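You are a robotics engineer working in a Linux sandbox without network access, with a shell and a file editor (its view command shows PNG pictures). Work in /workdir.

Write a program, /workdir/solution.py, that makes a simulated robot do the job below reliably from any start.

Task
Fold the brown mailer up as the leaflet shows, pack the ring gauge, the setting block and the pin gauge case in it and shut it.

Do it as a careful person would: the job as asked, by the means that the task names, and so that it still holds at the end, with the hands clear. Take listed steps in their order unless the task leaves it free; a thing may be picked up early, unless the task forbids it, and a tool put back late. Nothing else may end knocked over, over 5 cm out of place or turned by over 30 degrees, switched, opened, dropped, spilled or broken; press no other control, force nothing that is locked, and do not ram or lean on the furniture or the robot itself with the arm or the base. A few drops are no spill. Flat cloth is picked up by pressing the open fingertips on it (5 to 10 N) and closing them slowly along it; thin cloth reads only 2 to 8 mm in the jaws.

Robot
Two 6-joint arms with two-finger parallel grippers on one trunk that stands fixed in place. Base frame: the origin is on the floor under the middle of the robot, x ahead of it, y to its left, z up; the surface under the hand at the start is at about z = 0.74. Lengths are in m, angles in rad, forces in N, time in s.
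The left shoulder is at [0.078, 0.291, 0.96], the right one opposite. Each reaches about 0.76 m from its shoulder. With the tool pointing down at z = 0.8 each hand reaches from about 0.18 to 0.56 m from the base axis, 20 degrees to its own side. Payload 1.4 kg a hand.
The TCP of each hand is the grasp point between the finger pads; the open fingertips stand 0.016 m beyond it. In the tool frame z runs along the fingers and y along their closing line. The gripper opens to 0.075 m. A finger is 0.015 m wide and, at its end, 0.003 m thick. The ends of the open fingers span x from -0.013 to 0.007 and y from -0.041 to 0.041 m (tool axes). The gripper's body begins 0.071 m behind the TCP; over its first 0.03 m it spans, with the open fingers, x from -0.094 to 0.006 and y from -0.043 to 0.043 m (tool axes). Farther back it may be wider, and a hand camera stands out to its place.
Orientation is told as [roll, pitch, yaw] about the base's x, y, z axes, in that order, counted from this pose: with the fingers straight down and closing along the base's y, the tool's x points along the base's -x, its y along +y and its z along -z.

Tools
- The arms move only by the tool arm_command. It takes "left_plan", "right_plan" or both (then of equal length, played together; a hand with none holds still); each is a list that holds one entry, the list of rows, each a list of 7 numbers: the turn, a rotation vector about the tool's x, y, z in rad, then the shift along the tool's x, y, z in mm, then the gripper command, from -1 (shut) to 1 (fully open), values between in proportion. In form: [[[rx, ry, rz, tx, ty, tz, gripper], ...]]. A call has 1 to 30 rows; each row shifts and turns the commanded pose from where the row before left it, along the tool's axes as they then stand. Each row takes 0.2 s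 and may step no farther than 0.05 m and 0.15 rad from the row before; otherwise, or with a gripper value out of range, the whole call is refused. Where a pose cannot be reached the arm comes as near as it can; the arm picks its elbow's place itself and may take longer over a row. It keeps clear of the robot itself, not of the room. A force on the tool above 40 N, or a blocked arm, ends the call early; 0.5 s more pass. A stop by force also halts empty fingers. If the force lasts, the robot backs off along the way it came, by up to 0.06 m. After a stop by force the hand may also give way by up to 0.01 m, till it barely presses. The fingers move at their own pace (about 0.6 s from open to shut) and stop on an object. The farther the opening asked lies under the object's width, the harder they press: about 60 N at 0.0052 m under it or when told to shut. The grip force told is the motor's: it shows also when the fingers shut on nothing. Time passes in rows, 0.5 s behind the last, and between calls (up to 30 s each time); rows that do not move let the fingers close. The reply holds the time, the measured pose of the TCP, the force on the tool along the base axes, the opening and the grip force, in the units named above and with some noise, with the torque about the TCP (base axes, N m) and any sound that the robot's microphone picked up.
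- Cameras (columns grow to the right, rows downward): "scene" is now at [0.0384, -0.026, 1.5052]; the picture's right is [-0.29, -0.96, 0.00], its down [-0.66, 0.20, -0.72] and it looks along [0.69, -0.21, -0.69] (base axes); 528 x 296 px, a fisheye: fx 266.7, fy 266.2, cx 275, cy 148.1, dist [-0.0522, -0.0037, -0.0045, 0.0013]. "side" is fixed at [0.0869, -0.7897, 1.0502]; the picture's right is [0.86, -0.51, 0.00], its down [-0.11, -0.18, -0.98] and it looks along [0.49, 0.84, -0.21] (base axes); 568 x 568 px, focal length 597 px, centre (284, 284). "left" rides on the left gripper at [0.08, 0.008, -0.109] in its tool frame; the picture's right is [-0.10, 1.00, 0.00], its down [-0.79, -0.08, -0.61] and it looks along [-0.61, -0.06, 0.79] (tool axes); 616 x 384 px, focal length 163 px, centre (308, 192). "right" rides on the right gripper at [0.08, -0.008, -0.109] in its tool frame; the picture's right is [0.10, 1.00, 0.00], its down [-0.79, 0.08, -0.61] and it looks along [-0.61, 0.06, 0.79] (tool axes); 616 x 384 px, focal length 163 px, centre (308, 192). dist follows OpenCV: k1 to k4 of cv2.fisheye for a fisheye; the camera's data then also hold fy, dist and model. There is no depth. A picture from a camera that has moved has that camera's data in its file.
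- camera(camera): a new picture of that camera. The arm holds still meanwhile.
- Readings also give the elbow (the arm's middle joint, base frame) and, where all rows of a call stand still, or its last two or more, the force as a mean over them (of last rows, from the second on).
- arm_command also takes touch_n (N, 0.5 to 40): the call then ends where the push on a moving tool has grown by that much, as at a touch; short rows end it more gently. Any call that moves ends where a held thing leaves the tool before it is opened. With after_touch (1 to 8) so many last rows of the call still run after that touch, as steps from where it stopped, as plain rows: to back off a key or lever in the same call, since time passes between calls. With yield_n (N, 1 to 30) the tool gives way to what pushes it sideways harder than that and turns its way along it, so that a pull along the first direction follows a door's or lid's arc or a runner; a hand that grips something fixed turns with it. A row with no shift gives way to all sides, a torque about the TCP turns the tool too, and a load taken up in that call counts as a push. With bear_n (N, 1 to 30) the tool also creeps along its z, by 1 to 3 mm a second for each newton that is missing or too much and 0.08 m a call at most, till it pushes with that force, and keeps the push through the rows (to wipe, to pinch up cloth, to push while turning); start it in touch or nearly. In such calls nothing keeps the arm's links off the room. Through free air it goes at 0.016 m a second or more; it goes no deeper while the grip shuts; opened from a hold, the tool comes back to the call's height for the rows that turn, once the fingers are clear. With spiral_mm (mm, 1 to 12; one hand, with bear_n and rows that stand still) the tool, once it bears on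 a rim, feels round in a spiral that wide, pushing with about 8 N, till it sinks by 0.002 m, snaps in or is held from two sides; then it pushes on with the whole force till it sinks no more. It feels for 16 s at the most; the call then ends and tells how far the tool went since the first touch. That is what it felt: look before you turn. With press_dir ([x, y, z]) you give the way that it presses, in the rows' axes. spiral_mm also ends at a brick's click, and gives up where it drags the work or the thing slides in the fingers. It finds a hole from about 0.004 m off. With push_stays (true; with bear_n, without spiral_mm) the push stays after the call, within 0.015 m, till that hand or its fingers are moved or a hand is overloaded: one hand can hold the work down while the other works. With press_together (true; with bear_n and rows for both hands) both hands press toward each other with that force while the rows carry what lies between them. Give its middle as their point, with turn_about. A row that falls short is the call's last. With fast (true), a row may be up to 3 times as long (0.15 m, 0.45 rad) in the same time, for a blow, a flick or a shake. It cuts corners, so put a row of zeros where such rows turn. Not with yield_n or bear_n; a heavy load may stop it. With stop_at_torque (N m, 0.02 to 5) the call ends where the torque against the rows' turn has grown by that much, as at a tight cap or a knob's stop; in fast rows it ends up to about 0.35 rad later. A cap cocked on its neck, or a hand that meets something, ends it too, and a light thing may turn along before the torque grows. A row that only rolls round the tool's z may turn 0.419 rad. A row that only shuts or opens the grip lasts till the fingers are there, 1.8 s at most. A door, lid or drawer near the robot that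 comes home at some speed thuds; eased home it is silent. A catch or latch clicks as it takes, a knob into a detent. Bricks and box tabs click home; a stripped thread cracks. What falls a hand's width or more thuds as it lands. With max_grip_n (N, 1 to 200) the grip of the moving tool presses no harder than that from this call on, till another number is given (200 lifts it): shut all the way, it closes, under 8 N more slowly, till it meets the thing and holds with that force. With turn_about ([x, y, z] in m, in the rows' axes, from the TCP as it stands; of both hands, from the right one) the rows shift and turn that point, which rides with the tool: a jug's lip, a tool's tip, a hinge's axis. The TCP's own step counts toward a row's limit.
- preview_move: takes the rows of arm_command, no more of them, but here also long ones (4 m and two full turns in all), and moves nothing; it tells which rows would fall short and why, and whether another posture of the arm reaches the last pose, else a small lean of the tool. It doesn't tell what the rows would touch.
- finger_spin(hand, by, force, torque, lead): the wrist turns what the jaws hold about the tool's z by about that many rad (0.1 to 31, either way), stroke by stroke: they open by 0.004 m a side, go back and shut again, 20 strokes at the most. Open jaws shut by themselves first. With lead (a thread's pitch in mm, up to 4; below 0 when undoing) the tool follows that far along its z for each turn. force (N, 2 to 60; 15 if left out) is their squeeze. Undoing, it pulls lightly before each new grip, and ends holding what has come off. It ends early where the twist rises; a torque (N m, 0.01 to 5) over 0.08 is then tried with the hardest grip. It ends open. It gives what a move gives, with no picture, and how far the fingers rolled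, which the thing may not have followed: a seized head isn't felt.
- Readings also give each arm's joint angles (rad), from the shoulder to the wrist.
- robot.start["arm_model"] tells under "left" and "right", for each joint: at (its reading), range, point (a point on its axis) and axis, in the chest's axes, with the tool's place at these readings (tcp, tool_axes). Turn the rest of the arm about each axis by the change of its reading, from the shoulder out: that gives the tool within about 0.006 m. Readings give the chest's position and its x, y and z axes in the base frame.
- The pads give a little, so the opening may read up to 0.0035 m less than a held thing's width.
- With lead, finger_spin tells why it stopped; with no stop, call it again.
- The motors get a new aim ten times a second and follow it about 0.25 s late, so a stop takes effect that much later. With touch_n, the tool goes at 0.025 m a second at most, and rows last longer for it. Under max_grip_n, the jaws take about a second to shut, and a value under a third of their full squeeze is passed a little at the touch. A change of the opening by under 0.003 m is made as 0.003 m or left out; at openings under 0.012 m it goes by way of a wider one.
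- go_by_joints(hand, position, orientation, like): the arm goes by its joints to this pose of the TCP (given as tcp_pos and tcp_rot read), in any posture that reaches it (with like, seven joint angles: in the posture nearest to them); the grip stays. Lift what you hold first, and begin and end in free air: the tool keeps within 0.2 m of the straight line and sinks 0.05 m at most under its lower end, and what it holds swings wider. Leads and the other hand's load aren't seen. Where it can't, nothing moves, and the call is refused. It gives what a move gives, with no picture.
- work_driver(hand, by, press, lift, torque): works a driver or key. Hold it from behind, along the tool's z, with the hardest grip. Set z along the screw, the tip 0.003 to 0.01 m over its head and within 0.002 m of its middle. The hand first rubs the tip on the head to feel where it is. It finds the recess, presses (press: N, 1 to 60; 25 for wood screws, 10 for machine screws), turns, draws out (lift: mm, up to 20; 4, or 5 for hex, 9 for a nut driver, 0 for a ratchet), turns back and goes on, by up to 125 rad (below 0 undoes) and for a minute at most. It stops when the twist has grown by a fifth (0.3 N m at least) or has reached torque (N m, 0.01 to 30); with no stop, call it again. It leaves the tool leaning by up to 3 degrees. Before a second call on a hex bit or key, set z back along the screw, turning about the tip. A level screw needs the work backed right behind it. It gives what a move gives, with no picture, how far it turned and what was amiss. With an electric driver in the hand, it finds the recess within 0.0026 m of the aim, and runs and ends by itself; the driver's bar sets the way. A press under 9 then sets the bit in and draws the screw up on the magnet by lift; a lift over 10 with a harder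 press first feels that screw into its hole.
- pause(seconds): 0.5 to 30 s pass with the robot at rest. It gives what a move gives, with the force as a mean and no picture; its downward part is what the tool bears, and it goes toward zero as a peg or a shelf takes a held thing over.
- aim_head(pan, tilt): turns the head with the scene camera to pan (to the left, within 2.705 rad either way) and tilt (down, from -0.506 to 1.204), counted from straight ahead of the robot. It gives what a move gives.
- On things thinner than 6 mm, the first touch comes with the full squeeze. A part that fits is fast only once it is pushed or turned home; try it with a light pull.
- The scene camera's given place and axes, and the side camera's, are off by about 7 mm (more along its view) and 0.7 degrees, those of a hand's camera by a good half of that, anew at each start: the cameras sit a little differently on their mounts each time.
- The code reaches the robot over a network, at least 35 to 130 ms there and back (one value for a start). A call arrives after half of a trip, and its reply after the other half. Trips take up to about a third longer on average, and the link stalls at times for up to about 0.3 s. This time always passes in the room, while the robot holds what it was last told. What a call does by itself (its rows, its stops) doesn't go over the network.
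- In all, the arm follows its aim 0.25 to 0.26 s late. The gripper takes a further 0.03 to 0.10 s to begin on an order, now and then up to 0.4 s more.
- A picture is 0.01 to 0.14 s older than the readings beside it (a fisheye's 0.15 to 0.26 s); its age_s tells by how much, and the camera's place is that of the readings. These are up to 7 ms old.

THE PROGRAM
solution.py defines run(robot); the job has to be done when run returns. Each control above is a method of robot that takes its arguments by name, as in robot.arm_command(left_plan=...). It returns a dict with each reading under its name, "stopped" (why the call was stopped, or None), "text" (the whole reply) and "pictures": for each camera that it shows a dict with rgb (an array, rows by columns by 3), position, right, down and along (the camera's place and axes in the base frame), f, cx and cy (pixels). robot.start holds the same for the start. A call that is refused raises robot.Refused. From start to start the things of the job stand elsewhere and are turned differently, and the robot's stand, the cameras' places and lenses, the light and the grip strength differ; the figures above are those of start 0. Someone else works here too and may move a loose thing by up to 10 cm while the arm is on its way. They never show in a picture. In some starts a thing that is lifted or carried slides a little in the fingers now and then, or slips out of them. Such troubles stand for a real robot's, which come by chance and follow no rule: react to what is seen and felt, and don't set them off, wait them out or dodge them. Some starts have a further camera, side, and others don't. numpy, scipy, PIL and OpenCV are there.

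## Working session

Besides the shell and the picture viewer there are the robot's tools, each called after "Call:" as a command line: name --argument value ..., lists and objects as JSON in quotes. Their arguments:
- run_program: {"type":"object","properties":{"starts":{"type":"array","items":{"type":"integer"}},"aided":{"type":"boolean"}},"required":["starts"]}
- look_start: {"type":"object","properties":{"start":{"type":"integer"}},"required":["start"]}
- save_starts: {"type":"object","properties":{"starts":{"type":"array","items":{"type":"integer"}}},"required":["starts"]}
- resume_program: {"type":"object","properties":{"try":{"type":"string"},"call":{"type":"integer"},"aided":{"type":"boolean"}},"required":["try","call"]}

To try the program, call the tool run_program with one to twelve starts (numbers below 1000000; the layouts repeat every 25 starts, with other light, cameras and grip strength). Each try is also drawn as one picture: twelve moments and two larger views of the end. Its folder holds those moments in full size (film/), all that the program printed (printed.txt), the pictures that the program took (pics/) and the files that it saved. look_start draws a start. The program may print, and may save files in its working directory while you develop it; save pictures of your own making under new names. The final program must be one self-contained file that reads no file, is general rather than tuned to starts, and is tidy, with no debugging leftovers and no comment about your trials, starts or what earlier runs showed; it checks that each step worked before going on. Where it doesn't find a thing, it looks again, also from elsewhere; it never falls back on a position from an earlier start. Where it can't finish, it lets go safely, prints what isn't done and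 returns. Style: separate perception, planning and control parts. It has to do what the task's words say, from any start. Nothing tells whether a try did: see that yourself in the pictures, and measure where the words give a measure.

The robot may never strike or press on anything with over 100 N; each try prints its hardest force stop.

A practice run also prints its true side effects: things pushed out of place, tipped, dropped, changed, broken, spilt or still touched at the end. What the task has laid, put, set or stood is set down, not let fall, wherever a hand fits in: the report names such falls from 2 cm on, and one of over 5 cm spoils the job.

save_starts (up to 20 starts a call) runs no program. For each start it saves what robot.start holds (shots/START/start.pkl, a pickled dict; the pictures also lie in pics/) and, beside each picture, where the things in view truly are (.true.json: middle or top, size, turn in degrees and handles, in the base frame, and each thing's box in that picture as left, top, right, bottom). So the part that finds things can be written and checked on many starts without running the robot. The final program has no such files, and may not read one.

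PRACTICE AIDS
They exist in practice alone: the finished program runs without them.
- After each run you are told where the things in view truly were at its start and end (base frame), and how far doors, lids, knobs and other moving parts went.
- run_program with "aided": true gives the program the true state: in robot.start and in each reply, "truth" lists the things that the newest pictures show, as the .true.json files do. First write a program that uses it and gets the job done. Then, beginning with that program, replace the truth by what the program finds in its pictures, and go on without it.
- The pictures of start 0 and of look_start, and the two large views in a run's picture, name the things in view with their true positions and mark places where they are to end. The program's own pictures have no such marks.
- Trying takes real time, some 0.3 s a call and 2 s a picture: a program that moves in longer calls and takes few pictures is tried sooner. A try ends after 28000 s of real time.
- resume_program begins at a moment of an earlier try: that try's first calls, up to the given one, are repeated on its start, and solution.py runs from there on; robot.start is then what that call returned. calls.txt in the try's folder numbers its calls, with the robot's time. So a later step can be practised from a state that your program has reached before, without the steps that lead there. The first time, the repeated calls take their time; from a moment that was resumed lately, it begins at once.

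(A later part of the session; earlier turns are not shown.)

```bash
cd /workdir/dev; for f in exp_walls.py exp5.py exp12.py exp14.py exp20.py exp21.py; do echo "=== $f"; cat $f; done
```

```text
=== exp_walls.py
def wing(c):
    c.tag='wing'; H,K='right','left'
    c.move(left=[W(K,150,170,90,180,0,20)]); hold(c,H,190,5,160,35,30,Fc=(0,-3))
    for k in range(3):
        if lift_edge(c,K,203,92,65.5,20,'Lw'): break
    unhold(c,H); c.reframe()
def back(c):
    c.tag='back'; H,K='right','left'
    c.move(left=[W(K,190,190,80,180,40,15),W(K,200,185,30,180,54,10)])
    hold(c,H,-2,-10,90,30,8,N=16,via=[W(H,10,60,110,90,30,8)])
    def A(t,Ft=1):
        return arcx(K,61.5,1,70,t,I(t,0,140,90,135),180,I(t,10,58,25,66,100,60),I(t,0,10,60,5,90,0),Ft)
    def B(t,Ft=1,Fr=0):
        return arcx(K,61.5,1,I(t,55,70,95,30),t,I(t,55,137,95,165,130,165,180,100),180,I(t,55,63,120,58,150,45,175,30),I(t,0,10,60,5,90,0),Ft,Fr)
    c.move(10,left=[W(K,200,175,7,180,54,10),W(K,200,122,7,180,54,10)]); c.move(7,left=[W(K,200,102,13,180,56,10,F=(0,-1,1)),W(K,199,82,22,180,58,10,F=(0,-1,1)),A(15,2)]); c.draw()
    for t0,t1 in [(15,50),(50,95)]:
        c.expect(B=t1); c.move(10,left=[A(t,2) for t in np.arange(t0+5,t1+1,5)])
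    c.draw()
    c.expect(B=50); c.move(15,left=[A(t,0) for t in np.arange(85,34,-10)]); c.draw()
    unhold(c,H); c.reframe(); hold(c,H,0,188,90,40,0,N=16,w=70,via=[W(H,0,190,70,90,40,0,70)])
    c.expect(B=138); c.move(12,left=[B(t,I(t,50,0,100,1.5)) for t in np.arange(50,142,7)]); c.draw()
    c.expect(B=78); c.move(18,left=[B(t,0) for t in np.arange(135,64,-10)]+[W(K,125,200,150,180,55,12),W(K,110,260,150,180,45,12)]); unhold(c,H,(-30,0,40)); c.snap('side'); c.reframe()
def front(c):
    c.tag='front'; H,K='right','left'; L=73; y=35; out=5
    def P(th,r=L,Fz=0,Fr=0,Ft=0,dz=0,w=40,y=y,deep=0):
        ln=I(th,0,14,45,24,90,15,136,10); e=vec(-cos(th),0,sin(th)); n=vec(sin(th),0,cos(th)); R=attitude(K,90,out,ln)
        a=R[:,1]*np.sign(R[0,1]); p=vec(-61.5,y,dz+7*sin(out))+r*e+a*w/2+R[:,2]*deep
        return W(K,*p,90,out,ln,w,n*Ft-e*Fr-vec(0,0,Fz))
    if c.n<8: c.move(left=[W(K,-100,150,100,90,15,7,30)]); hold(c,H,5,0,125,40,-10,N=16,Fc=(-3,0))
    gap,Fz,Fr,Ft=8,6,9,3.5
    for k in range(3):
        c.move(left=[P(0,L+gap,dz=60),P(0,L+gap,dz=8)])
        c.move(5,left=[P(0,L+gap),P(0,L+gap,Fz*0.7)]+[P(0,L+gap*(1-k),Fz*(0.7+0.3*k),Fr*k) for k in np.linspace(0,1,9)[1:]]+[P(0,L,Fz,Fr)]*2); c.draw()
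        c.expect(F=30); c.move(8,left=[P(0,L,Fz/2,Fr),P(0,L,0,Fr)]+[P(t,L,0,Fr,I(t,0,0,14,Ft)) for t in np.arange(5,31,5)]); c.draw()
        if (c.tip(K)-c.aim(K).tip)[0]<22: break
        say('   SLIP'); a=c.aim(K); c.move(left=[a._replace(tip=a.tip+[0,0,30],force=vec(0,0,0))])
    else: raise Trouble('slips')
    c.expect(F=85); c.move(6,left=[P(t,L,0,I(t,30,Fr,55,5,80,0),I(t,30,3.5,70,4.5),deep=I(t,35,0,70,12),y=I(t,60,35,80,45)) for t in np.arange(35,86,5)]); c.draw()
    c.expect(F=40); c.move(10,left=[P(t,y=45,deep=12) for t in (70,60,50,40)]+[P(38,80,y=45,deep=12)])
    unhold(c,H,(0,0,20)); c.reframe(); hold(c,H,0,188,90,40,0,N=16,w=70,via=[W(H,0,190,30,90,40,0,0),W(H,0,190,30,90,40,0,70)],z=25)
    def S(t,Ft=0): return P(t,I(t,75,73,105,60),0,0,Ft,w=I(t,80,40,130,50),y=I(t,40,45,75,0),deep=I(t,75,13,105,0))
    for dwell,n in ((0,1),(20,1),(0,2)):
        for i in range(n):
            c.quiet=dwell or i; c.expect(F=75); c.move(8,left=[S(t,I(t,35,0,80,4)) for t in np.arange(40,76,7)]); c.expect(F=137); follow(c,K,[S(t,4.2) for t in (90,105,118,128,136,136)]); c.draw(); c.quiet=False; c.see(c.reply)
            if dwell: c.wait(dwell)
            c.expect(F=70); c.move(15,left=[S(t,I(t,70,0,136,4)) for t in np.arange(130,39,-10)])
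    c.move(left=[P(45,110,w=55),W(K,-100,150,130,90,15,7,70)]); unhold(c,H,(0,0,60)); c.reframe()
def experiment(c):
    c.reframe(); c.guard=25
    front(c); c.quiet=True; wing(c); c.quiet=False; back(c)
=== exp5.py
def wing(c):
    c.tag='wing'; H,K='right','left'
    c.move(left=[W(K,150,170,90,180,0,20)]); hold(c,H,190,5,160,35,30,Fc=(0,-3),via=[W(H,120,150,120,140,35,20)])
    for k in range(3):
        if lift_edge(c,K,203,92,65.5,20,'Lw'): break
    unhold(c,H); c.reframe()
def back(c):
    c.tag='back'; H,K='right','left'
    c.move(left=[W(K,190,190,80,180,40,15),W(K,200,185,30,180,54,10)])
    hold(c,H,0,-10,90,30,4,N=16,via=[W(H,10,60,110,90,30,4)])
    def A(t,Ft=1):
        return arcx(K,61.5,1,70,t,I(t,0,140,90,135),180,I(t,10,58,25,66,100,60),I(t,0,10,60,5,90,0),Ft)
    def B(t,Ft=1,Fr=0):
        return arcx(K,61.5,1,I(t,55,70,95,30),t,I(t,55,137,95,165,130,165,180,100),180,I(t,55,63,120,58,150,45,175,30),I(t,0,10,60,5,90,0),Ft,Fr)
    c.move(10,left=[W(K,200,175,7,180,54,10),W(K,200,122,7,180,54,10)]); c.move(7,left=[W(K,200,102,13,180,56,10,F=(0,-1,1)),W(K,199,82,22,180,58,10,F=(0,-1,1)),A(15,2)]); c.draw()
    for t0,t1 in [(15,50),(50,95)]:
        c.expect(B=t1); c.move(10,left=[A(t,2) for t in np.arange(t0+5,t1+1,5)])
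    c.draw()
    c.expect(B=50); c.move(15,left=[A(t,0) for t in np.arange(85,34,-10)]); c.draw()
    unhold(c,H); c.reframe(); hold(c,H,-10,188,90,40,0,N=16,w=70,via=[W(H,0,190,70,90,40,0,70)])
    def C(t,r,cam,out,back,Ft): return arcx(K,61.5,1,20,t,r,cam,out,back,Ft)
    slide=[C(130,155,145,48,0,1.5),C(133,120,110,36,0,2),C(134,85,100,30,-3,3),C(134,57,95,28,-5,4)]
    c.expect(B=125); c.move(10,left=[B(t,I(t,50,0,100,1.5)) for t in np.arange(50,126,5)]); c.draw(); c.expect(B=134); c.move(10,left=slide); c.draw()
    c.expect(B=148); c.move(4,left=[C(148,57,95,28,-5,20)]*4); c.draw(); c.snap('side')
    c.expect(B=134); c.move(8,left=[C(138,57,95,28,-5,3)]); c.move(15,left=slide[::-1])
    c.expect(B=85); c.move(18,left=[B(t,0) for t in np.arange(125,64,-10)]+[W(K,125,200,150,180,55,12),W(K,110,260,150,180,45,12)]); unhold(c,H,(-30,0,40)); c.snap('side'); c.reframe()
def front(c):
    c.tag='front'; K='left'; H='right'; out=5; y=20
    def P(th,r=73,Ft=0,w=40,deep=0,Fr=0):
        ln=I(th,0,14,45,24,90,15,136,10,160,0); e=vec(-cos(th),0,sin(th)); n=vec(sin(th),0,cos(th)); R=attitude(K,90,out,ln)
        a=R[:,1]*np.sign(R[0,1]); p=vec(-61.5,y,7*sin(out))+r*e+a*w/2+R[:,2]*deep
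        return W(K,*p,90,out,ln,w,n*Ft-e*Fr)
    def S(t,Ft=0): return P(t,I(t,75,73,105,58),Ft,w=I(t,80,40,130,50),deep=I(t,75,13,105,0))
    c.move(8,left=[S(t,I(t,65,0,136,4)) for t in np.arange(55,136,8)])
    c.move(4,left=[S(150,19)]*4)
    c.move(10,left=[S(t,I(t,70,0,136,4)) for t in np.arange(134,59,-8)])
    c.move(left=[P(60,110,w=55),W(K,-100,150,130,90,15,7,70)]); unhold(c,H,(0,0,60)); c.reframe()
def experiment(c):
    c.reframe(); c.guard=25
    front(c); c.quiet=True; wing(c); c.quiet=False; back(c)
=== exp12.py
def ear(c,K,end,top=178,d=44,h=22):
    name=K[0].upper()+('fe' if end<0 else 'be'); c.tag='ear'
    def att(ph): return (I(ph,0,253,45,240,90,240,135,100,180,90),I(ph,0,36,60,42,135,45,180,32),I(ph,0,7,40,16,90,16,112,24,135,0,180,-18)) if end<0 else (I(ph,90,195,135,62),I(ph,40,58,60,54,150,50),I(ph,0,30,30,34,90,34,110,38,135,24,150,22,180,28))
    def P(ph,Ft=0,d=d,off=0,att0=None,h=h):
        th=I(ph,60,80,150,72)
        e=vec(end*cos(th),0,sin(th)); n=vec(-end*sin(th),0,cos(th)); u=vec(0,1,0); t=-sin(ph)*u+cos(ph)*n
        p=vec(end*61.5,100,1.4)+h*e+d*(cos(ph)*u+sin(ph)*n)-(6+off)*t
        return W(K,*p,*att(att0 or ph),0,t*Ft)
    a=P(0,off=26,d=95); c.move(**{K:[a._replace(tip=a.tip+[0,SIDE[K]*15,25]),a]}); c.move(15,**{K:[P(0,off=26)]}); c.draw()
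    for t0,t1 in [(0,90),(90,top)]:
        c.expect(**{name:min(t1,172),'FB'[end>0]:I(t1,60,82,150,74)}); c.move(7,**{K:[P(t,2) for t in np.linspace(t0,t1,13)[t0>0:]]}); c.draw()
    c.expect(**{name:92}); c.move(6,**{K:[P(t,I(t,100,0,top,1),att0=max(t,140)) for t in np.arange(170,74,-7.5)]+[P(60,att0=140)]})
    c.move(20,**{K:[P(50,d=90,h=30,att0=140)]})
def up_back(c,K):
    c.tag='upback'
    def B(t,y=132,Ft=0): return arcx(K,61.5,1,y,t,140,180,50,0,Ft)
    c.move(**{K:[W(K,70,240,70,185,50,15),B(45,210),B(45)]}); c.expect(B=92); c.move(8,**{K:[B(60),B(75),B(95,Ft=1)]}); c.expect(B=85); c.move(5,**{K:[B(72)]}); c.move(**{K:[B(70,210)]})
def up_front(c,K):
    c.tag='upfront'
    def F(x,z,Ft=0,back=8): return W(K,x,60,z,95,22,back,0,(Ft,0,0))
    c.move(**{K:[W(K,20,230,110,140,40,10),W(K,-80,170,120,95,25,8),F(-112,95),F(-112,52)]}); c.expect(F=92); c.move(6,**{K:[F(-85,54,0.5),F(-62,56,1.5)]}); c.expect(F=80); c.move(4,**{K:[F(-86,56)]}); c.move(**{K:[F(-92,110)]})
def G(H,z,w,Fz=0,x=3): return W(H,x,98,z,180,0,28,w,(0,0,-Fz))
def lock(c,H):
    c.tag='lock'; c.move(**{H:[G(H,110,40,x=-30),G(H,80,40,x=-5)]}); c.move(12,**{H:[G(H,24,40)]}); c.move(4,**{H:[G(H,24,12)]}); c.move(3,dict(max_grip_n=6),**{H:[G(H,24,0)]*6}); c.snap(H)
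    c.expect(F=90,B=90); c.move(3,**{H:[G(H,14,0,3),G(H,10,0,8),G(H,10,0,12)]}); c.move(3,dict(max_grip_n=200),**{H:[G(H,10,0,12)]*4}); c.snap('side')
def experiment(c):
    c.reframe(); c.guard=25
    K,H='right','left'
    if os.environ.get('DRY'): c.ang.update(F=65,B=62,Lw=22,Rbe=-8,Lbe=94,Lfe=97); c.move(left=[W(H,0,162,40,100,45,0)],right=[W(K,0,165,7,90,40,0,70)]); say('---')
    unhold(c,K); c.reframe(); c.move(left=[W(H,-15,185,45,90,42,0,60)],right=[W(K,40,250,80,150,45,10),W(K,100,270,100,195,50,25)]); hold(c,H,-15,185,90,42,0,N=16,w=60)
    ear(c,K,1); c.move(right=[W(K,20,230,70,90,50,10),W(K,-20,240,90,200,40,15)]); ear(c,K,-1); c.move(right=[W(K,0,230,70,120,50,5)])
    up_back(c,K); up_front(c,K); lock(c,K)
=== exp14.py
def experiment(c):
    c.reframe(); c.guard=25; K,H='left','right'
    if os.environ.get('DRY'): c.ang.update(F=90,B=88,Lw=22,Rbe=90,Rfe=90,Lbe=94,Lfe=97); c.move(left=[W(K,-15,185,8,90,42,0,60)],right=[W(H,3,98,10,180,0,28)]); say('----')
    unhold(c,K); c.reframe(); c.tag='wing'
    def P(x,y=142,z=125,F=0): return W(K,x,y,z,180,10,58,0,(F,0,0))
    c.move(left=[P(0,170),P(20)])
    for x in (70,90,110):
        c.move(8,left=[P(x,F=3)]); c.snap(K); c.move(10,left=[P(30)]); c.snap(K)
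    c.tag='lid'
    for x in (90,110,130):
        c.move(left=[P(20,60,140)]); c.move(8,left=[P(x,60,140,F=3)]); c.snap(K); c.move(10,left=[P(30,60,140)]); c.snap(K)
    c.snap('side')
=== exp20.py
def curl(c,K,top=84):
    c.tag='curl'; k=K[0].upper(); L=75; w=45; gap,Fz,Fr,Ft=7,2.5,7,2.2
    def P(th,r=L,Fz=0,Fr=0,Ft=0,dz=0):
        ln=I(th,0,8,50,23,84,20); e=vec(0,cos(th),sin(th)); n=vec(0,-sin(th),cos(th))
        p=vec(-12,179,dz+7*sin(22))+r*e+vec(0,-cos(ln),sin(ln))*w/2
        return W(K,*p,180,ln,22,w,n*Ft-e*Fr-vec(0,0,Fz))
    c.move(**{K:[P(0,L+gap,dz=50),P(0,L+gap,dz=8)]})
    c.move(5,**{K:[P(0,L+gap),P(0,L+gap,Fz)]+[P(0,L+gap*(1-k),Fz,9*k) for k in np.linspace(0,1,6)[1:]]+[P(0,L,Fz,9)]*2+[P(0,L,1,Fr)]*2})
    c.expect(**{k+'t':top/2,k+'i':top/2}); c.move(8,**{K:[P(0,L,0,Fr)]+[P(t,L,0,I(t,25,Fr,50,5,84,3),I(t,0,0,20,Ft)) for t in np.arange(4,top+1,4)]}); c.draw()
    c.expect(**{k+'t':22,k+'i':14}); c.move(8,**{K:[P(top*0.8,L,0,2,1),P(top*0.6,L,0,1,0),P(top*0.4,L,0,0,0),P(top*0.4,L+20)]})
def roll(c,K):
    c.tag='roll'; k=K[0].upper()
    def T(y,z,out,Fy=0,Fz=0,back=18,w=72,x=-2):
        return W(K,x,y+cos(out)*w/2,z-sin(out)*w/2,180,out,back,w,(0,Fy,Fz))
    def A(t):
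        c_=I(t,0,36,20,45); r=I(t,70,30,90,42); a=t+c_
        p=vec(103.3+78*cos(t)+r*cos(a)+4*sin(a),1.4+78*sin(t)+r*sin(a)-4*cos(a))
        return T(*p,I(t,15,48,70,15),-1.2*sin(a),1.2*cos(a),back=I(t,0,10,50,22),w=I(t,35,0,75,72))
    def B(p,r=52): return T(100-r*sin(p)+4*cos(p),76+r*cos(p)+2*sin(p),I(p,30,15,90,3),-3*cos(p),-3*sin(p),22)
    c.move(**{K:[T(280,45,30,back=0,w=0),T(268,18,48,back=0,w=0)]}); c.move(15,**{K:[T(230,16,48,back=0,w=0)]}); c.draw()
    for t0,t1 in [(0,30),(30,60),(60,90)]:
        c.expect(**{k+'o':t1}); c.move(10,**{K:[A(t) for t in np.arange(t0+5,t1+1,5)]}); c.draw()
    for p0,p1 in [(50,90),(90,130)]:
        c.expect(**{k+'t':p1/2,k+'i':p1/2}); c.move(8,**{K:[B(p) for p in np.arange(p0+10,p1+1,10)]}); c.draw()
    def Q(w,z,x=26,y=108,Fz=0,b=40,out=-4,Fy=0): return W(K,x,y,z,180,out,b,w,(0,Fy,-Fz))
    c.expect(**{k+'t':30,k+'i':120}); c.move(5,**{K:[Q(72,34,8,96,b=28,out=0),Q(72,30,y=96)]}); c.arms[K].contact=vec(6,0,-62); lean(c,K); c.tag='press'
    c.move(3,**{K:[Q(72,22,y=96),Q(72,20,y=96,Fz=20),Q(72,20,y=96,Fz=20)]}); lean(c,K)
    c.move(3,**{K:[Q(50,20,y=104,Fz=20)]}); lean(c,K)
    c.move(3,dict(max_grip_n=9),**{K:[Q(0,20,Fz=20)]*8}); lean(c,K)
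    for F in np.arange(22,37,2):
        c.move(3,**{K:[Q(0,20,Fz=F)]*2}); lean(c,K)
        if 'click' in c.reply['text']: break
    c.move(4,dict(max_grip_n=200),**{K:[Q(40,20,Fz=20),Q(40,30)]}); c.move(5,**{K:[Q(60,30,y=100)]}); lean(c,K)
def grab(c,H):
    def G(z,w,Fz=0): return W(H,5,100,z,180,0,24,w,(0,0,-Fz))
    c.tag='grab'; c.arms[H].contact=FINGERTIP; c.move(8,**{H:[G(30,40),G(26,20)]}); c.move(4,**{H:[G(26,0)]*3+[G(26,0,12)]})
def experiment(c):
    c.reframe(); c.guard=25; K,H='right','left'
    if os.environ.get('DRY'): c.ang.update(F=90,B=86,Lw=2,Lid=-18,Rbe=90,Rfe=90,Lbe=90,Lfe=90,Lo=90,Lt=90,Li=90); c.move(left=[W(H,26,100,30,180,0,40,60)],right=[W(K,3,98,10,180,0,28)]); say('----')
    grab(c,H); c.tag='unlock'; c.move(5,right=[W(K,3,98,12,180,0,28,30)]); c.move(10,right=[W(K,-8,100,40,180,0,28,30),W(K,-20,110,100,180,0,28,30)]); c.move(right=[W(K,-12,200,110,180,8,22,45)])
    curl(c,K); roll(c,K); c.snap('side')
=== exp21.py
def experiment(c):
    c.reframe(); c.guard=25; K,H='right','left'; c.tag='press'
    def Q(w,z,x=38,y=110,Fz=0,b=36,out=-4,Fy=0): return W(K,x,y,z,180,out,b,w,(0,Fy,-Fz))
    c.move(4,**{K:[Q(30,22,14,105,b=27),Q(36,28)]}); lean(c,K); c.arms[K].contact=vec(6,0,-62)
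    c.move(3,**{K:[Q(36,19),Q(36,17,Fz=10),Q(36,17,Fz=10)]}); lean(c,K)
    c.move(3,dict(max_grip_n=8),**{K:[Q(0,17,Fz=10)]*8}); lean(c,K)
    for F in np.arange(12,37,2):
        c.move(3,**{K:[Q(0,17,Fz=F)]*2}); lean(c,K)
        if 'click' in c.reply['text']: break
    c.move(4,dict(max_grip_n=200),**{K:[Q(40,17,Fz=10),Q(40,30)]}); c.arms[K].contact=FINGERTIP
    a=c.aim(H); c.move(5,left=[a._replace(force=vec(0,0,0)),a._replace(force=vec(0,0,0),width=40)])
    c.move(15,**{h:[W(h,10,102,60,180,0,28,40),W(h,-10,110,120,180,0,20,40),W(h,-20,280,160,180,10,10,40)] for h in SIDE}); c.head(0,1.1); c.snap('scene','side')
```

```bash
cd /workdir/dev; for f in exp22.py exp24.py exp25.py exp26.py geo.py dry.py; do echo "=== $f"; cat $f; done
```

```text
=== exp22.py
SIZE={'ring gauge':52,'setting block':28,'pin gauge case':40}
def resync(c,h):
    A=c.arms[h]; rot=Rotation.from_matrix(A.command.R@TOOL_DOWN.T).as_euler('xyz')
    c.reply=c.robot.go_by_joints(hand=h,position=[float(v) for v in A.command.p/1000+[0,0,TABLE_Z]],orientation=[float(v) for v in rot]); c.n+=1; c.keep(); say('resync',ints(c.tip(h)-c.aim(h).tip),c.reply['text'][:200])
def item(c,n):
    t=c.items[n]; return vec(t['centre'][0]*1000,t['centre'][1]*1000,0),t['yaw']
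def best(c,h,p,axes,leans,tilts=(0,)):
    def R(a,l,t): return turn(2,a)@turn(0,t)@turn(1,-l)@TOOL_DOWN
    return max(((c.arms[h].joints(Way(p+[0,0,6],R(a,l,t)))[1],a,l,t,R(a,l,t)) for a in axes for l in leans for t in tilts),key=lambda v:min(v[0],25)-abs((v[1]+180)%360-180)/30)
def pick(c,h,n,p,R):
    c.frame=flat_frame(0,0,0); w=min(SIZE[n]+30,75); z=4+7*abs(R[2,0]); up=-R[:,2]*0.5+[0,0,0.5]; c.tag='pick'
    c.move(**{h:[Way(p+up*110,R,w),Way(p+up*60,R,w)]}); c.snap(h)
    follow(c,h,[Way(p+up*30,R,w),Way(p+[0,0,z+6],R,w),Way(p+[0,0,z],R,w)],10)
    a=c.aim(h); c.move(5,**{h:[a._replace(width=SIZE[n])]+[a._replace(width=SIZE[n]-10)]*3}); c.carrying=True
    c.move(8,**{h:[a._replace(width=SIZE[n]-10,tip=a.tip+[0,0,15])]}); say(c.reply[h+'_grip_force']); return z
def pack(c,h,n,y,tilt):
    p,yaw=item(c,n); axes=np.arange(0,360,15) if n[0]=='r' else [yaw,yaw+180]
    m,a,l,t,R=best(c,h,p,axes,[24])
    if m<8:
        m,a,l,t,R=best(c,h,p,axes,[42]); z=pick(c,h,n,p,R); q=vec(520,SIDE[h]*330,0); w=SIZE[n]-10
        c.move(15,**{h:[Way(q+[0,0,z+15],R,w)]}); c.move(5,**{h:[Way(q+[0,0,z],R,w,(0,0,-2))]}); c.carrying=False; c.move(5,**{h:[Way(q+[0,0,z],R,w+30)]}); c.move(**{h:[Way(q+[0,0,60],R,w+30)]}); c.snap(h)
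        p,yaw=item(c,n); m,a,l,t,R=best(c,h,p,axes,[24])
    say(n,m,a); z=pick(c,h,n,p,R); c.reframe(); w=SIZE[n]-10; c.tag='place'
    def P(z,w,y=y,F=0): return W(h,0,y,z,180,tilt,24,w,(0,0,F))
    c.move(20,**{h:[P(25,w,230),P(115,w,180),P(115,w),P(100,w)]}); c.snap(h)
    follow(c,h,[P(60,w),P(25,w),P(z+6,w)],10); a=c.aim(h); c.move(3,**{h:[a._replace(tip=a.tip-[0,0,3],force=vec(0,0,-3))]}); c.carrying=False
    a=c.aim(h); c.move(3,**{h:[a._replace(force=vec(0,0,0))]+[a._replace(force=vec(0,0,0),width=SIZE[n]+6)]*2}); c.move(10,**{h:[P(30,SIZE[n]+6),P(110,SIZE[n]+6)]}); c.snap(h); say(ints(c.frame.local(item(c,n)[0])),c.items[n])
    c.move(**{h:[W(h,0,280,140,180,0,20,60)]})
def experiment(c):
    c.reframe(); c.guard=0; resync(c,'left'); c.snap('left','right','scene'); say(list(c.items))
    pack(c,'left','setting block',-4,0); pack(c,'left','ring gauge',47,-6); pack(c,'right','pin gauge case',50,-6); c.snap('scene')
=== exp24.py
def lid_frame(lam): return Frame(vec(61.5,0,74.5),turn(1,-lam))
def tuck_frame(lam,tau): return lid_frame(lam).then(Frame(vec(0,0,119),turn(1,-tau)))
def down(way,N): return way._replace(force=way.force+vec(0,0,-N))
LAM=-10
def SP(h,x,y,w,s=38,F=(0,0,0),N=0): return down(way_in(lid_frame(LAM),W(h,x,y,s,90,I(y,60,74,150,66),I(y,100,0,140,3,200,12),w,F)),N)
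def WG(h,om,d=None,Ft=0,off=0,N=0):
    d=d or I(om,60,44,130,32); w=I(om,0,24,60,54,100,52,125,42)
    x=-d*sin(om)+I(om,0,5+off,60,3,90,0,130,-2,180,-2); y=92+d*cos(om)+I(om,0,0,60,3,90,1.4,180,0)
    if om>=125: w=max(-x+I(om,125,12,160,1.4),0) if om<178 else 0
    return SP(h,x+w/2,y,w,F=(-cos(om)*Ft,-sin(om)*Ft,0),N=N)
def wing(c,h):
    H=OTHER[h]; a=c.aim(H)
    c.tag='wing'; k=h[0].upper()+'w'
    c.move(**{h:[WG(h,0,d=100,off=20),WG(h,0,off=20)]}); c.draw(); c.move(8,**{h:[WG(h,0)]})
    for t0,t1 in ((0,30),(30,60),(60,90),(90,120),(120,150),(150,180)):
        c.expect(**{k:min(t1,174)}); ways=[WG(h,t,Ft=I(t,0,0,15,5,110,5.5,140,0)) for t in np.arange(t0+7.5,t1+1,7.5)]+[WG(h,180)]*3*(t1>170)
        c.move(6,**{h:ways,H:[a._replace(force=a.force-0.6*w.force) for w in ways]}); c.draw()
    c.move(4,**{h:[WG(h,180,N=14)]})
def unwing(c,h):
    c.expect(**{h[0].upper()+'w':95}); c.move(8,**{h:[WG(h,t) for t in np.arange(172.5,59,-7.5)]+[WG(h,50,d=100)]})
VO=35
def V(h,lam,tau,beta,b=44,gap=0,F=0,Fl=0,y=0,w=None,off=0,Ft=0):
    T=tuck_frame(lam,tau); P=T.point([1.4+off,0,b]); v=vec(cos(beta),0,sin(beta))
    w=min((1.4+b*sin(tau)-1.4*cos(tau))/cos(lam-beta)+gap,75) if w is None else w
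    p=P+v*w/2; f=-lid_frame(lam).R[:,2]*F-lid_frame(lam).R[:,0]*Fl-T.R[:,0]*Ft; R=turn(1,-beta)
    return Way(vec(p[0],SIDE[h]*y,p[2])+R[:,2]*7*sin(VO),R@attitude(h,90,VO,0),w,f)
def L(h,lam,beta,w,a=45,F=0,y=0):
    Lf=lid_frame(lam); p=Lf.point([1.4,0,119-a])-vec(cos(beta),0,sin(beta))*w/2; R=turn(1,-beta)
    return Way(vec(p[0],SIDE[h]*y,p[2])+R[:,2]*7*sin(VO),R@attitude(h,90,VO,0),w,-Lf.R[:,0]*F)
def tuck(c,h):
    c.tag='tuck'; c.move(**{h:[W(h,40,230,240,90,40,20,20),V(h,LAM,0,22,b=95,w=10,off=25,y=60),V(h,LAM,0,22,b=52,w=10,off=25)]}); c.draw()
    for t0,t1 in ((0,55),(55,110)):
        c.expect(T=t1); c.move(6,**{h:[V(h,LAM,t,I(t,0,22,110,8),b=I(t,0,50,50,44),w=I(t,0,10,60,56),off=I(t,0,12,40,4,80,1,100,0),Ft=I(t,0,0,15,4.5)) for t in np.linspace(t0,t1,12)]}); c.draw()
def shut(c,h):
    c.tag='shut'
    for l0,l1 in ((LAM,15),(15,40),(40,56),(56,66)):
        c.expect(T=114,Lid=l1); c.move(5,**{h:[V(h,l,I(l,0,110,20,115),I(l,LAM,8,10,0,30,5,66,30),gap=I(l,LAM,12,15,0),F=I(l,0,4.5,35,1),Fl=I(l,LAM,0,10,2)) for l in np.linspace(l0,l1,7)[1:]]}); c.draw()
    c.expect(T=103,Lid=70); c.move(4,**{h:[L(h,67,30,60,F=3),L(h,70,25,75,F=3)]}); c.draw()
    c.expect(T=90,Lid=90); c.move(4,**{h:[L(h,l,I(l,70,25,90,15),75,F=I(l,70,3,90,8)) for l in np.arange(74,91,4)]+[L(h,90,15,75,F=10)]*2}); c.draw(); c.snap('side')
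    c.move(8,**{h:[L(h,90,15,75),L(h,75,15,75),L(h,50,15,75)]}); c.move(**{h:[W(h,0,280,170,140,10,10,75)]}); c.snap('side','scene')
def TK(h,w,y=58,N=0): return down(way_in(tuck_frame(LAM,16),W(h,0,y,32,90,52,0,w)),N)
def experiment(c):
    c.reframe(); c.guard=30; H,K='right','left'
    if os.environ.get('DRY'): c.ang.update(F=90,B=90,Lid=LAM,**{k+n:90 for k in 'LR' for n in ('fe','be','o','t','i')}); c.move(**{h:[W(h,0,280,140,180,0,20,60)] for h in SIDE}); say('----')
    def out(y): a=TK(H,60,y); return a._replace(tip=a.tip+[12,0,(y-58)*0.3])
    c.tag='hold'; c.move(right=[W(H,40,260,220,120,40,15,60),out(130)],left=[W(K,60,280,150,120,40,15,30),WG(K,0,d=100,off=20)]); c.move(12,right=[out(58)]); c.expect(T=16); c.move(4,right=[TK(H,0),TK(H,0),TK(H,0,N=10)]); c.draw()
    wing(c,K); c.snap('side'); c.expect(T=0); c.move(8,right=[TK(H,0),TK(H,30)]); c.move(15,right=[out(130),out(190)])
    wing(c,H); c.snap('side'); c.move(4,right=[WG(H,180)]); unwing(c,H); tuck(c,H); c.snap('side'); c.move(4,left=[WG(K,180)]); unwing(c,K); c.move(left=[W(K,20,280,160,120,35,10,60)]); c.snap('side','left')
    shut(c,H)
=== exp25.py
def lid_frame(lam): return Frame(vec(61.5,0,74.5),turn(1,-lam))
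def tuck_frame(lam,tau): return lid_frame(lam).then(Frame(vec(0,0,119),turn(1,-tau)))
def down(way,N): return way._replace(force=way.force+vec(0,0,-N))
LAM=-10
def SP(h,x,y,w,s=38,F=(0,0,0),N=0): return down(way_in(lid_frame(LAM),W(h,x,y,s,90,I(y,60,74,150,66),I(y,100,0,140,3,200,12),w,F)),N)
def WG(h,om,d=None,Ft=0,off=0,N=0):
    d=d or I(om,60,44,130,32); w=I(om,0,24,60,54,100,52,125,42)
    x=-d*sin(om)+I(om,0,5+off,60,3,90,0,130,-2,180,-2); y=92+d*cos(om)+I(om,0,0,60,3,90,1.4,180,0)
    if om>=125: w=max(-x+I(om,125,12,160,1.4),0) if om<178 else 0
    return SP(h,x+w/2,y,w,F=(-cos(om)*Ft,-sin(om)*Ft,0),N=N)
def wing(c,h):
    H=OTHER[h]; a=c.aim(H)
    c.tag='wing'; k=h[0].upper()+'w'
    c.move(**{h:[WG(h,0,d=100,off=20),WG(h,0,off=20)]}); c.draw(); c.move(8,**{h:[WG(h,0)]})
    for t0,t1 in ((0,30),(30,60),(60,90),(90,120),(120,150),(150,180)):
        c.expect(**{k:min(t1,174)}); ways=[WG(h,t,Ft=I(t,0,0,15,5,110,5.5,140,0)) for t in np.arange(t0+7.5,t1+1,7.5)]+[WG(h,180)]*3*(t1>170)
        c.move(6,**{h:ways,H:[a._replace(force=a.force-0.6*w.force) for w in ways]}); c.draw()
    c.move(4,**{h:[WG(h,180,N=14)]})
def unwing(c,h):
    c.expect(**{h[0].upper()+'w':95}); c.move(8,**{h:[WG(h,t) for t in np.arange(172.5,59,-7.5)]+[WG(h,50,d=100)]})
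VO=35
def V(h,lam,tau,beta,b=44,gap=0,F=0,Fl=0,y=0,w=None,off=0,Ft=0):
    T=tuck_frame(lam,tau); P=T.point([1.4+off,0,b]); v=vec(cos(beta),0,sin(beta))
    w=min((1.4+b*sin(tau)-1.4*cos(tau))/cos(lam-beta)+gap,75) if w is None else w
    p=P+v*w/2; f=-lid_frame(lam).R[:,2]*F-lid_frame(lam).R[:,0]*Fl-T.R[:,0]*Ft; R=turn(1,-beta)
    return Way(vec(p[0],SIDE[h]*y,p[2])+R[:,2]*7*sin(VO),R@attitude(h,90,VO,0),w,f)
def L(h,lam,beta,w,a=45,F=0,y=0):
    Lf=lid_frame(lam); p=Lf.point([1.4,0,119-a])-vec(cos(beta),0,sin(beta))*w/2; R=turn(1,-beta)
    return Way(vec(p[0],SIDE[h]*y,p[2])+R[:,2]*7*sin(VO),R@attitude(h,90,VO,0),w,-Lf.R[:,0]*F)
def tuck(c,h):
    c.tag='tuck'; c.move(**{h:[W(h,40,230,240,90,40,20,20),V(h,LAM,0,22,b=95,w=10,off=25,y=60),V(h,LAM,0,22,b=52,w=10,off=25)]}); c.draw()
    for t0,t1 in ((0,55),(55,110)):
        c.expect(T=t1); c.move(6,**{h:[V(h,LAM,t,I(t,0,22,110,8),b=I(t,0,50,50,44),w=I(t,0,10,60,56),off=I(t,0,12,40,4,80,1,100,0),Ft=I(t,0,0,15,4.5)) for t in np.linspace(t0,t1,12)]}); c.draw()
def shut(c,h):
    c.tag='shut'
    def S(l,gap=0): return V(h,l,I(l,0,110,20,116),I(l,LAM,8,10,0,30,2,66,32),gap=I(l,LAM,12,15,0)+gap,F=I(l,0,3,35,0.5),Fl=I(l,15,0,40,1))
    for l0,l1 in ((LAM,15),(15,38)):
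        c.expect(T=114,Lid=l1); c.move(5,**{h:[S(l) for l in np.linspace(l0,l1,7)[1:]]}); c.draw()
    def Q(l): a=S(l); return a._replace(width=a.width-9)
    c.move(2,dict(max_grip_n=12),**{h:[Q(38)]*6}); say(c.reply[h+'_grip_force'])
    for l0,l1 in ((38,52),(52,60),(60,66)):
        c.expect(T=114,Lid=l1); c.move(4,**{h:[Q(l) for l in np.linspace(l0,l1,4)[1:]]}); say(c.reply[h+'_grip_force'])
    c.snap('side')
    c.expect(T=103,Lid=70); c.move(3,**{h:[L(h,67,30,55,F=2)]}); c.move(4,dict(max_grip_n=200),**{h:[L(h,70,25,75,F=3)]}); c.draw()
    c.expect(T=90,Lid=90); c.move(4,**{h:[L(h,l,I(l,70,25,90,15),75,F=I(l,70,3,90,8)) for l in np.arange(74,91,4)]+[L(h,90,15,75,F=10)]*2}); c.draw(); c.snap('side')
    c.move(8,**{h:[L(h,90,15,75),L(h,75,15,75),L(h,50,15,75)]}); c.move(**{h:[W(h,0,280,170,140,10,10,75)]}); c.snap('side','scene'); c.wait(30); c.snap('scene')
def experiment(c):
    c.reframe(); c.guard=30; shut(c,'right')
=== exp26.py
POSES=[(20,170,110,180,0,0),(50,60,90,180,10,30),(60,180,100,180,55,12),(0,60,100,235,30,15),(10,40,80,140,15,25),(-40,110,90,90,10,10),(10,190,110,90,42,0),(70,180,100,72,45,22),(70,130,130,100,65,8)]
def park(c,h): return way_in(c.frame.inverse(),W(h,290,420,200,180,0,0,75))
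def experiment(c):
    for h,A in c.arms.items(): A.offsets=np.zeros(6); A.restart(c.reply,75)
    c.quiet=True; c.move(45,**{h:[park(c,h)] for h in SIDE}); c.head(0,1.1); c.snap('scene'); c.reframe()
    x,y,_=c.frame.p; c.frame=flat_frame(np.clip(x,340,390),0.6*y,0)
    for h in SIDE:
        for p in POSES:
            c.move(45,**{h:[W(h,*p,75)]*2}); c.snap(h)
        c.move(45,**{h:[park(c,h)]})
=== geo.py
"""Development-only geometry: clearances and drawings (mm, base frame, z=0 table)."""
import numpy as np, cv2
from scipy.spatial import cKDTree, ConvexHull
from kin import *
def hullpts(V,ds=6):
    V=np.array(V,float); H=ConvexHull(V); out=[V]
    for t in H.simplices:
        a,b,c=V[t]; n=int(max(np.linalg.norm(b-a),np.linalg.norm(c-a),np.linalg.norm(c-b))/ds)+1
        u,v=np.meshgrid(np.arange(n+1),np.arange(n+1)); m=u+v<=n
        out.append(a+np.outer(u[m]/n,b-a)+np.outer(v[m]/n,c-a))
    P=np.vstack(out); _,i=np.unique((P/(ds*0.7)).round(),axis=0,return_index=True)
    return np.vstack([V,P[i]])
def boxv(x,y,z): return [(a,b,c) for a in x for b in y for c in z]
def cyl(cx,r,z): return [(cx+r*np.cos(a),r*np.sin(a),c) for a in np.arange(10)*0.628 for c in z]
FING=[[(7,0,16),(7,3,16),(-7,0,16),(-7,3,16),(7,0,-18),(7,9,-18),(-35,0,-18),(-35,7,-18)],
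      [(7,0,-18),(7,9,-18),(-35,0,-18),(-35,7,-18),(7,0,-55),(7,23,-55),(-45,0,-29),(-45,8,-29),(-60,0,-55),(-60,23,-55)],
      [(-45,0,-29),(-45,8,-29),(-70,0,-46),(-70,18,-46),(-92,0,-55),(-92,23,-55),(-92,0,-64),(-92,23,-64),(7,0,-64),(7,23,-64),(7,23,-55),(7,0,-55)]]
BODY=[boxv((6,-94),(-43,43),(-71,-88)),cyl(-44,29,(-88,-190)),boxv((-72,-94),(-15,15),(-88,-110)),boxv((-15,80),(-5,5),(-116,-126))]
CAM=[(80+a,b,-118+c) for a,c in [(17,3),(-3,17),(-17,-3),(3,-17)] for b in (-20,20)]
FP=np.vstack([hullpts(f,4) for f in FING]); BP=np.vstack([hullpts(b) for b in BODY+[CAM]])
SPH=np.array([(np.cos(a)*np.sin(b),np.sin(a)*np.sin(b),np.cos(b)) for b in np.linspace(0.2,2.94,7) for a in np.arange(10)*0.628])
def arm_hulls(h,q):
    s=SIDE[h]; Z=Rz(-s*q[0]); o=np.array([60,300*s,220.]); P=lambda r,z:o+Z@[r*1000,0,z*1000]
    r,z=L0+L1*np.sin(q[1]),L1*np.cos(q[1]); E=P(r,z); r+=L2*np.sin(q[1]+q[2]-A2); z+=L2*np.cos(q[1]+q[2]-A2); J4=P(r,z)
    th=q[1]+q[2]+q[3]; W=P(r+L3*np.sin(th),z+L3*np.cos(th)); ax=Z@[np.cos(th),0,-np.sin(th)]
    return [np.vstack([a+ra*SPH,b+rb*SPH]) for a,b,ra,rb in [(o,E,40,40),(E+[0,0,40],J4,35,36),(J4,W-ax*45,36,32),(W,W-ax*45,30,32)]]
def hand(h,q,w,dense=True):
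    p,R=fk(h,q); p=(p-[0,0,0.74])*1000
    if dense:
        tool=np.vstack([FP+[0,w/2,0],(FP+[0,w/2,0])*[1,-1,1],BP]); A=arm_hulls(h,q)
        arm=np.vstack([a[:70]*(1-u)+a[70:]*u for a in A[1:] for u in np.linspace(0,1,9 if a is A[1] else 4)])
        return tool,p+tool@R.T,arm
    Hs=[(np.array(f,float)+[0,w/2,0])*[1,s,1] for f in FING for s in (1,-1)]+[np.array(b,float) for b in BODY+[CAM]]
    return [p+v@R.T for v in Hs]+arm_hulls(h,q)[1:]
# panels: name: parent, hinge point, hinge axis, outline (flat)
def panels():
    T={'base':(None,None,None,[(-61.5,-103.3),(61.5,-103.3),(61.5,103.3),(-61.5,103.3)]),
       'F':('base',(-61.5,0),(0,1),[(-61.5,-100),(-61.5,100),(-134.5,100),(-134.5,-100)]),
       'B':('base',(61.5,0),(0,-1),[(61.5,-100),(134.6,-100),(134.6,100),(61.5,100)]),
       'Lid':('B',(134.6,0),(0,-1),[(134.6,-92),(253.5,-92),(253.5,92),(134.6,92)]),
       'T':('Lid',(253.5,0),(0,-1),[(253.5,-88),(303,-88),(316,-83),(321,-70),(321,70),(316,83),(303,88),(253.5,88)])}
    for k,s in (('L',1),('R',-1)):
        m=lambda P,sx=1:[(x*sx,y*s) for x,y in P]; ear=[(63.5,100),(132,100),(131.5,136),(117,159.5),(67,159.5),(63.5,156)]
        T[k+'fe']=('F',(0,100*s),(s,0),m(ear,-1)); T[k+'be']=('B',(0,100*s),(s,0),m(ear))
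        T[k+'o']=('base',(0,103.3*s),(s,0),m([(-63,103.3),(63,103.3),(63,176.3),(-63,176.3)]))
        T[k+'t']=(k+'o',(0,176.3*s),(s,0),m([(-60,176.3),(60,176.3),(60,183.1),(-60,183.1)]))
        T[k+'i']=(k+'t',(0,183.1*s),(s,0),m([(-59.5,183.1),(59.5,183.1),(55.5,254),(-55.5,254)]))
        T[k+'w']=('Lid',(0,92*s),(s,0),m([(136.5,92),(246,92),(223,157.5),(189,157.5),(165,142),(148,124),(140,111),(136.5,100)]))
    return T
PAN=panels()
def frames(ang):
    Fr={'base':(np.eye(3),np.zeros(3))}
    for n,(par,pt,ax,_) in PAN.items():
        if par is None: continue
        R0,t0=Fr[par]; R=Rot.from_rotvec(np.radians(ang.get(n,0))*np.array([*ax,0.])).as_matrix(); c=np.array([*pt,1.4])
        Fr[n]=(R0@R,t0+R0@(c-R@c))
    return Fr
def panel_dist(P,ang,o,B):
    P=(P-o)@B; out={}
    for n,(R,t) in frames(ang).items():
        Q=(P-t)@R; poly=np.array(PAN[n][3],float); a=poly; e=np.roll(poly,-1,0)-a
        near=np.where((np.abs(Q[:,2])<45)&(Q[:,:2]>poly.min(0)-45).all(1)&(Q[:,:2]<poly.max(0)+45).all(1))[0]
        if not len(near): continue
        Q=Q[near]; d=Q[:,None,:2]-a; u=np.clip((d*e).sum(2)/(e*e).sum(1),0,1); D=np.linalg.norm(d-u[...,None]*e,axis=2).min(1)
        cr=e[:,0]*d[...,1]-e[:,1]*d[...,0]; D[(cr>0).all(1)|(cr<0).all(1)]=0
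        D=np.hypot(D,Q[:,2]-1.4)-1.4; k=D.argmin(); out[n]=(D[k],near[k])
    return out
def beam_dist(P):
    return np.hypot(np.maximum(P[:,0]-130,0),np.maximum(np.abs(P[:,2]-130)-25,0)).min()
def draw(hulls,az,el,ctr,scale=0.9,size=(520,440)):
    a,e=np.radians([az,el]); v=np.array([np.cos(a)*np.cos(e),np.sin(a)*np.cos(e),np.sin(e)]); r=np.cross([0,0,1],v); r/=np.linalg.norm(r); u=np.cross(v,r)
    im=np.full((size[1],size[0],3),235,np.uint8); zb=np.full(size[::-1],-1e9); Y,X=np.mgrid[:size[1],:size[0]]
    for V,col in hulls:
        V=np.array(V,float)-ctr; S=np.c_[size[0]/2+scale*V@r,size[1]/2-scale*V@u,V@v]; H=ConvexHull(V)
        for t,eq in zip(H.simplices,H.equations):
            n=eq[:3]
            if n@v<1e-3: continue
            m=np.zeros(size[::-1],np.uint8); cv2.fillConvexPoly(m,(S[t,:2]*16).astype(np.int32),1,shift=4); m=m>0
            z=(-eq[3]-(X[m]-size[0]/2)/scale*(n@r)+(Y[m]-size[1]/2)/scale*(n@u))/(n@v); z=np.clip(z,S[t,2].min(),S[t,2].max()); k=z>zb[m]
            zb[Y[m][k],X[m][k]]=z[k]; im[Y[m][k],X[m][k]]=np.array(col)*(0.6+0.4*(n@(v*0.5+u*0.7+r*0.5)))
    return im
def scene(qs,ws,ang,o,B):
    Hs=[(boxv((60,130),(-380,380),(105,155)),(90,90,90))]
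    for h,col in (('left',(110,140,230)),('right',(110,210,130))): Hs+=[(v,col) for v in hand(h,qs[h],ws[h],False)]
    for n,(R,t) in frames(ang).items():
        V=np.array([(*p,z) for p in PAN[n][3] for z in (0,2.8)]); Hs.append(((V@R.T+t)@B.T+o,(230,180,110) if len(n)!=2 and n[-1]!='e' else (215,150,90)))
    return Hs
=== dry.py
import os,sys,pickle; os.environ['DRY']='1'
import geo; from scipy.spatial import cKDTree; from PIL import Image
exec(open('/workdir/solution.py').read())
IMS=[]
class Dry(Dev):
    def __init__(s,robot): super().__init__(robot); s.to={}; s.box=None; s.pts={}
    def tip(s,h): return s.aim(h).tip
    def force(s,h): return -s.aim(h).force
    def width(s,h): return s.aim(h).width
    def expect(s,**k): s.to=k
    def snap(s,*c): pass
    def wait(s,t): pass
    def head(s,*a): pass
    def save(s): pass
    def reframe(s): s.frame=flat_frame(*[float(v) for v in os.environ.get('BOX','360 0 0').split()])
    def move(s,step=30,options=None,**ways):
        s.play(s.sample([{h:way_in(s.frame,w[min(k,len(w)-1)]) for h,w in ways.items()} for k in range(max(map(len,ways.values())))],step),options)
    def play(s,path,options):
        worst={}; a0=dict(s.ang)
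        def note(k,v,i,info=''):
            if k not in worst or v<worst[k][0]: worst[k]=(v,i,info)
        for i,pt in enumerate(path):
            for k,v in s.to.items(): s.ang[k]=a0.get(k,0)+(v-a0.get(k,0))*(i+1)/len(path)
            for h,w in pt.items():
                row=s.arms[h].row(w); q,m=s.arms[h].joints(w); note('ik '+h[0],m,i,ints(q))
                if np.linalg.norm(row[:3])>0.149 or np.linalg.norm(row[3:6])>49: note('ROW',-1,i,str(np.round(row,2)))
            for h,A in s.arms.items():
                if h in pt or h not in s.pts: s.pts[h]=geo.hand(h,np.radians(A.joints(A.aim)[0]),A.aim.width)
            P={h:np.vstack(v[1:]) for h,v in s.pts.items()}; name=lambda h,j:ints(s.pts[h][0][j]) if j<len(s.pts[h][0]) else 'arm'
            d,k=cKDTree(P['left']).query(P['right'],distance_upper_bound=40); j=d.argmin()
            if np.isfinite(d[j]): note('hands',d[j],i,name('left',k[j])+name('right',j))
            if any(A.aim.force.any() for A in s.arms.values()) and i%2==len(path)%2^1:
                C={h:np.vstack(geo.hand(h,np.radians(inverse(h,A.command)[0]+A.offsets),A.aim.width)[1:]) for h,A in s.arms.items()}
                d,k=cKDTree(C['left']).query(C['right'],distance_upper_bound=40); j=d.argmin()
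                if np.isfinite(d[j]): note('hands-cmd',d[j],i,name('left',k[j])+name('right',j))
                for h in pt:
                    note('ik-cmd '+h[0],inverse(h,s.arms[h].command)[1],i); Q=C[h]; d=np.hypot(np.maximum(Q[:,0]-160,0),np.maximum(np.abs(Q[:,2]-130)-25,0))+1e3*(Q[:,2]>200); note('beam-cmd '+h[0],d.min(),i,name(h,d.argmin()))
            for h in (s.arms if s.to else pt):
                t=s.pts[h][0]; far=np.r_[t[:,2]<-12,np.ones(len(s.pts[h][2]),bool)]; idx=np.where(far)[0]; Q=P[h][far]
                note('table '+h[0],Q[:,2].min()+4,i,name(h,idx[Q[:,2].argmin()]))
                d=np.hypot(np.maximum(Q[:,0]-160,0),np.maximum(np.abs(Q[:,2]-130)-25,0))+1e3*(Q[:,2]>200); note('beam '+h[0],d.min(),i,name(h,idx[d.argmin()]))
                for n,(d,j) in geo.panel_dist(Q,s.ang,s.frame.p,s.frame.R).items(): note(n+' '+h[0],d+6,i,name(h,idx[j]))
        s.to={}; s.n+=1
        bad=['%s %.0f@%d%s'%(k,v-(0 if k[:2] in('ik','ha','be','RO') else 4 if k[:2]=='ta' else 6),i,info) for k,(v,i,info) in worst.items() if v<(5 if k[:2]=='ik' else 28 if k[:2]=='be' else 13)]
        if bad: say('%d %s [%d]:'%(s.n,s.tag,len(path)),'; '.join(bad))
        return len(path)
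    def draw(s):
        Hs=geo.scene({h:np.radians(A.joints(A.aim)[0]) for h,A in s.arms.items()},{h:A.aim.width for h,A in s.arms.items()},s.ang,s.frame.p,s.frame.R)
        az,el=[float(v) for v in os.environ.get('VIEW','150 25').split()]
        if os.environ.get('DRAW'): im=geo.draw(Hs,az,el,s.frame.point([0,0,100]),0.75,(440,360)); cv2.putText(im,'%d %s'%(s.n,s.tag),(4,14),0,0.45,(0,0,0)); IMS.append(im)
class Fake: start=pickle.load(open('/workdir/shots/2/start.pkl','rb'))
Fake.start.pop('truth',None)
run(Fake)
if IMS:
    while len(IMS)%4: IMS.append(IMS[0]*0)
    Image.fromarray(np.vstack([np.hstack(IMS[i:i+4]) for i in range(0,len(IMS),4)])).save('/tmp/a.png')
```

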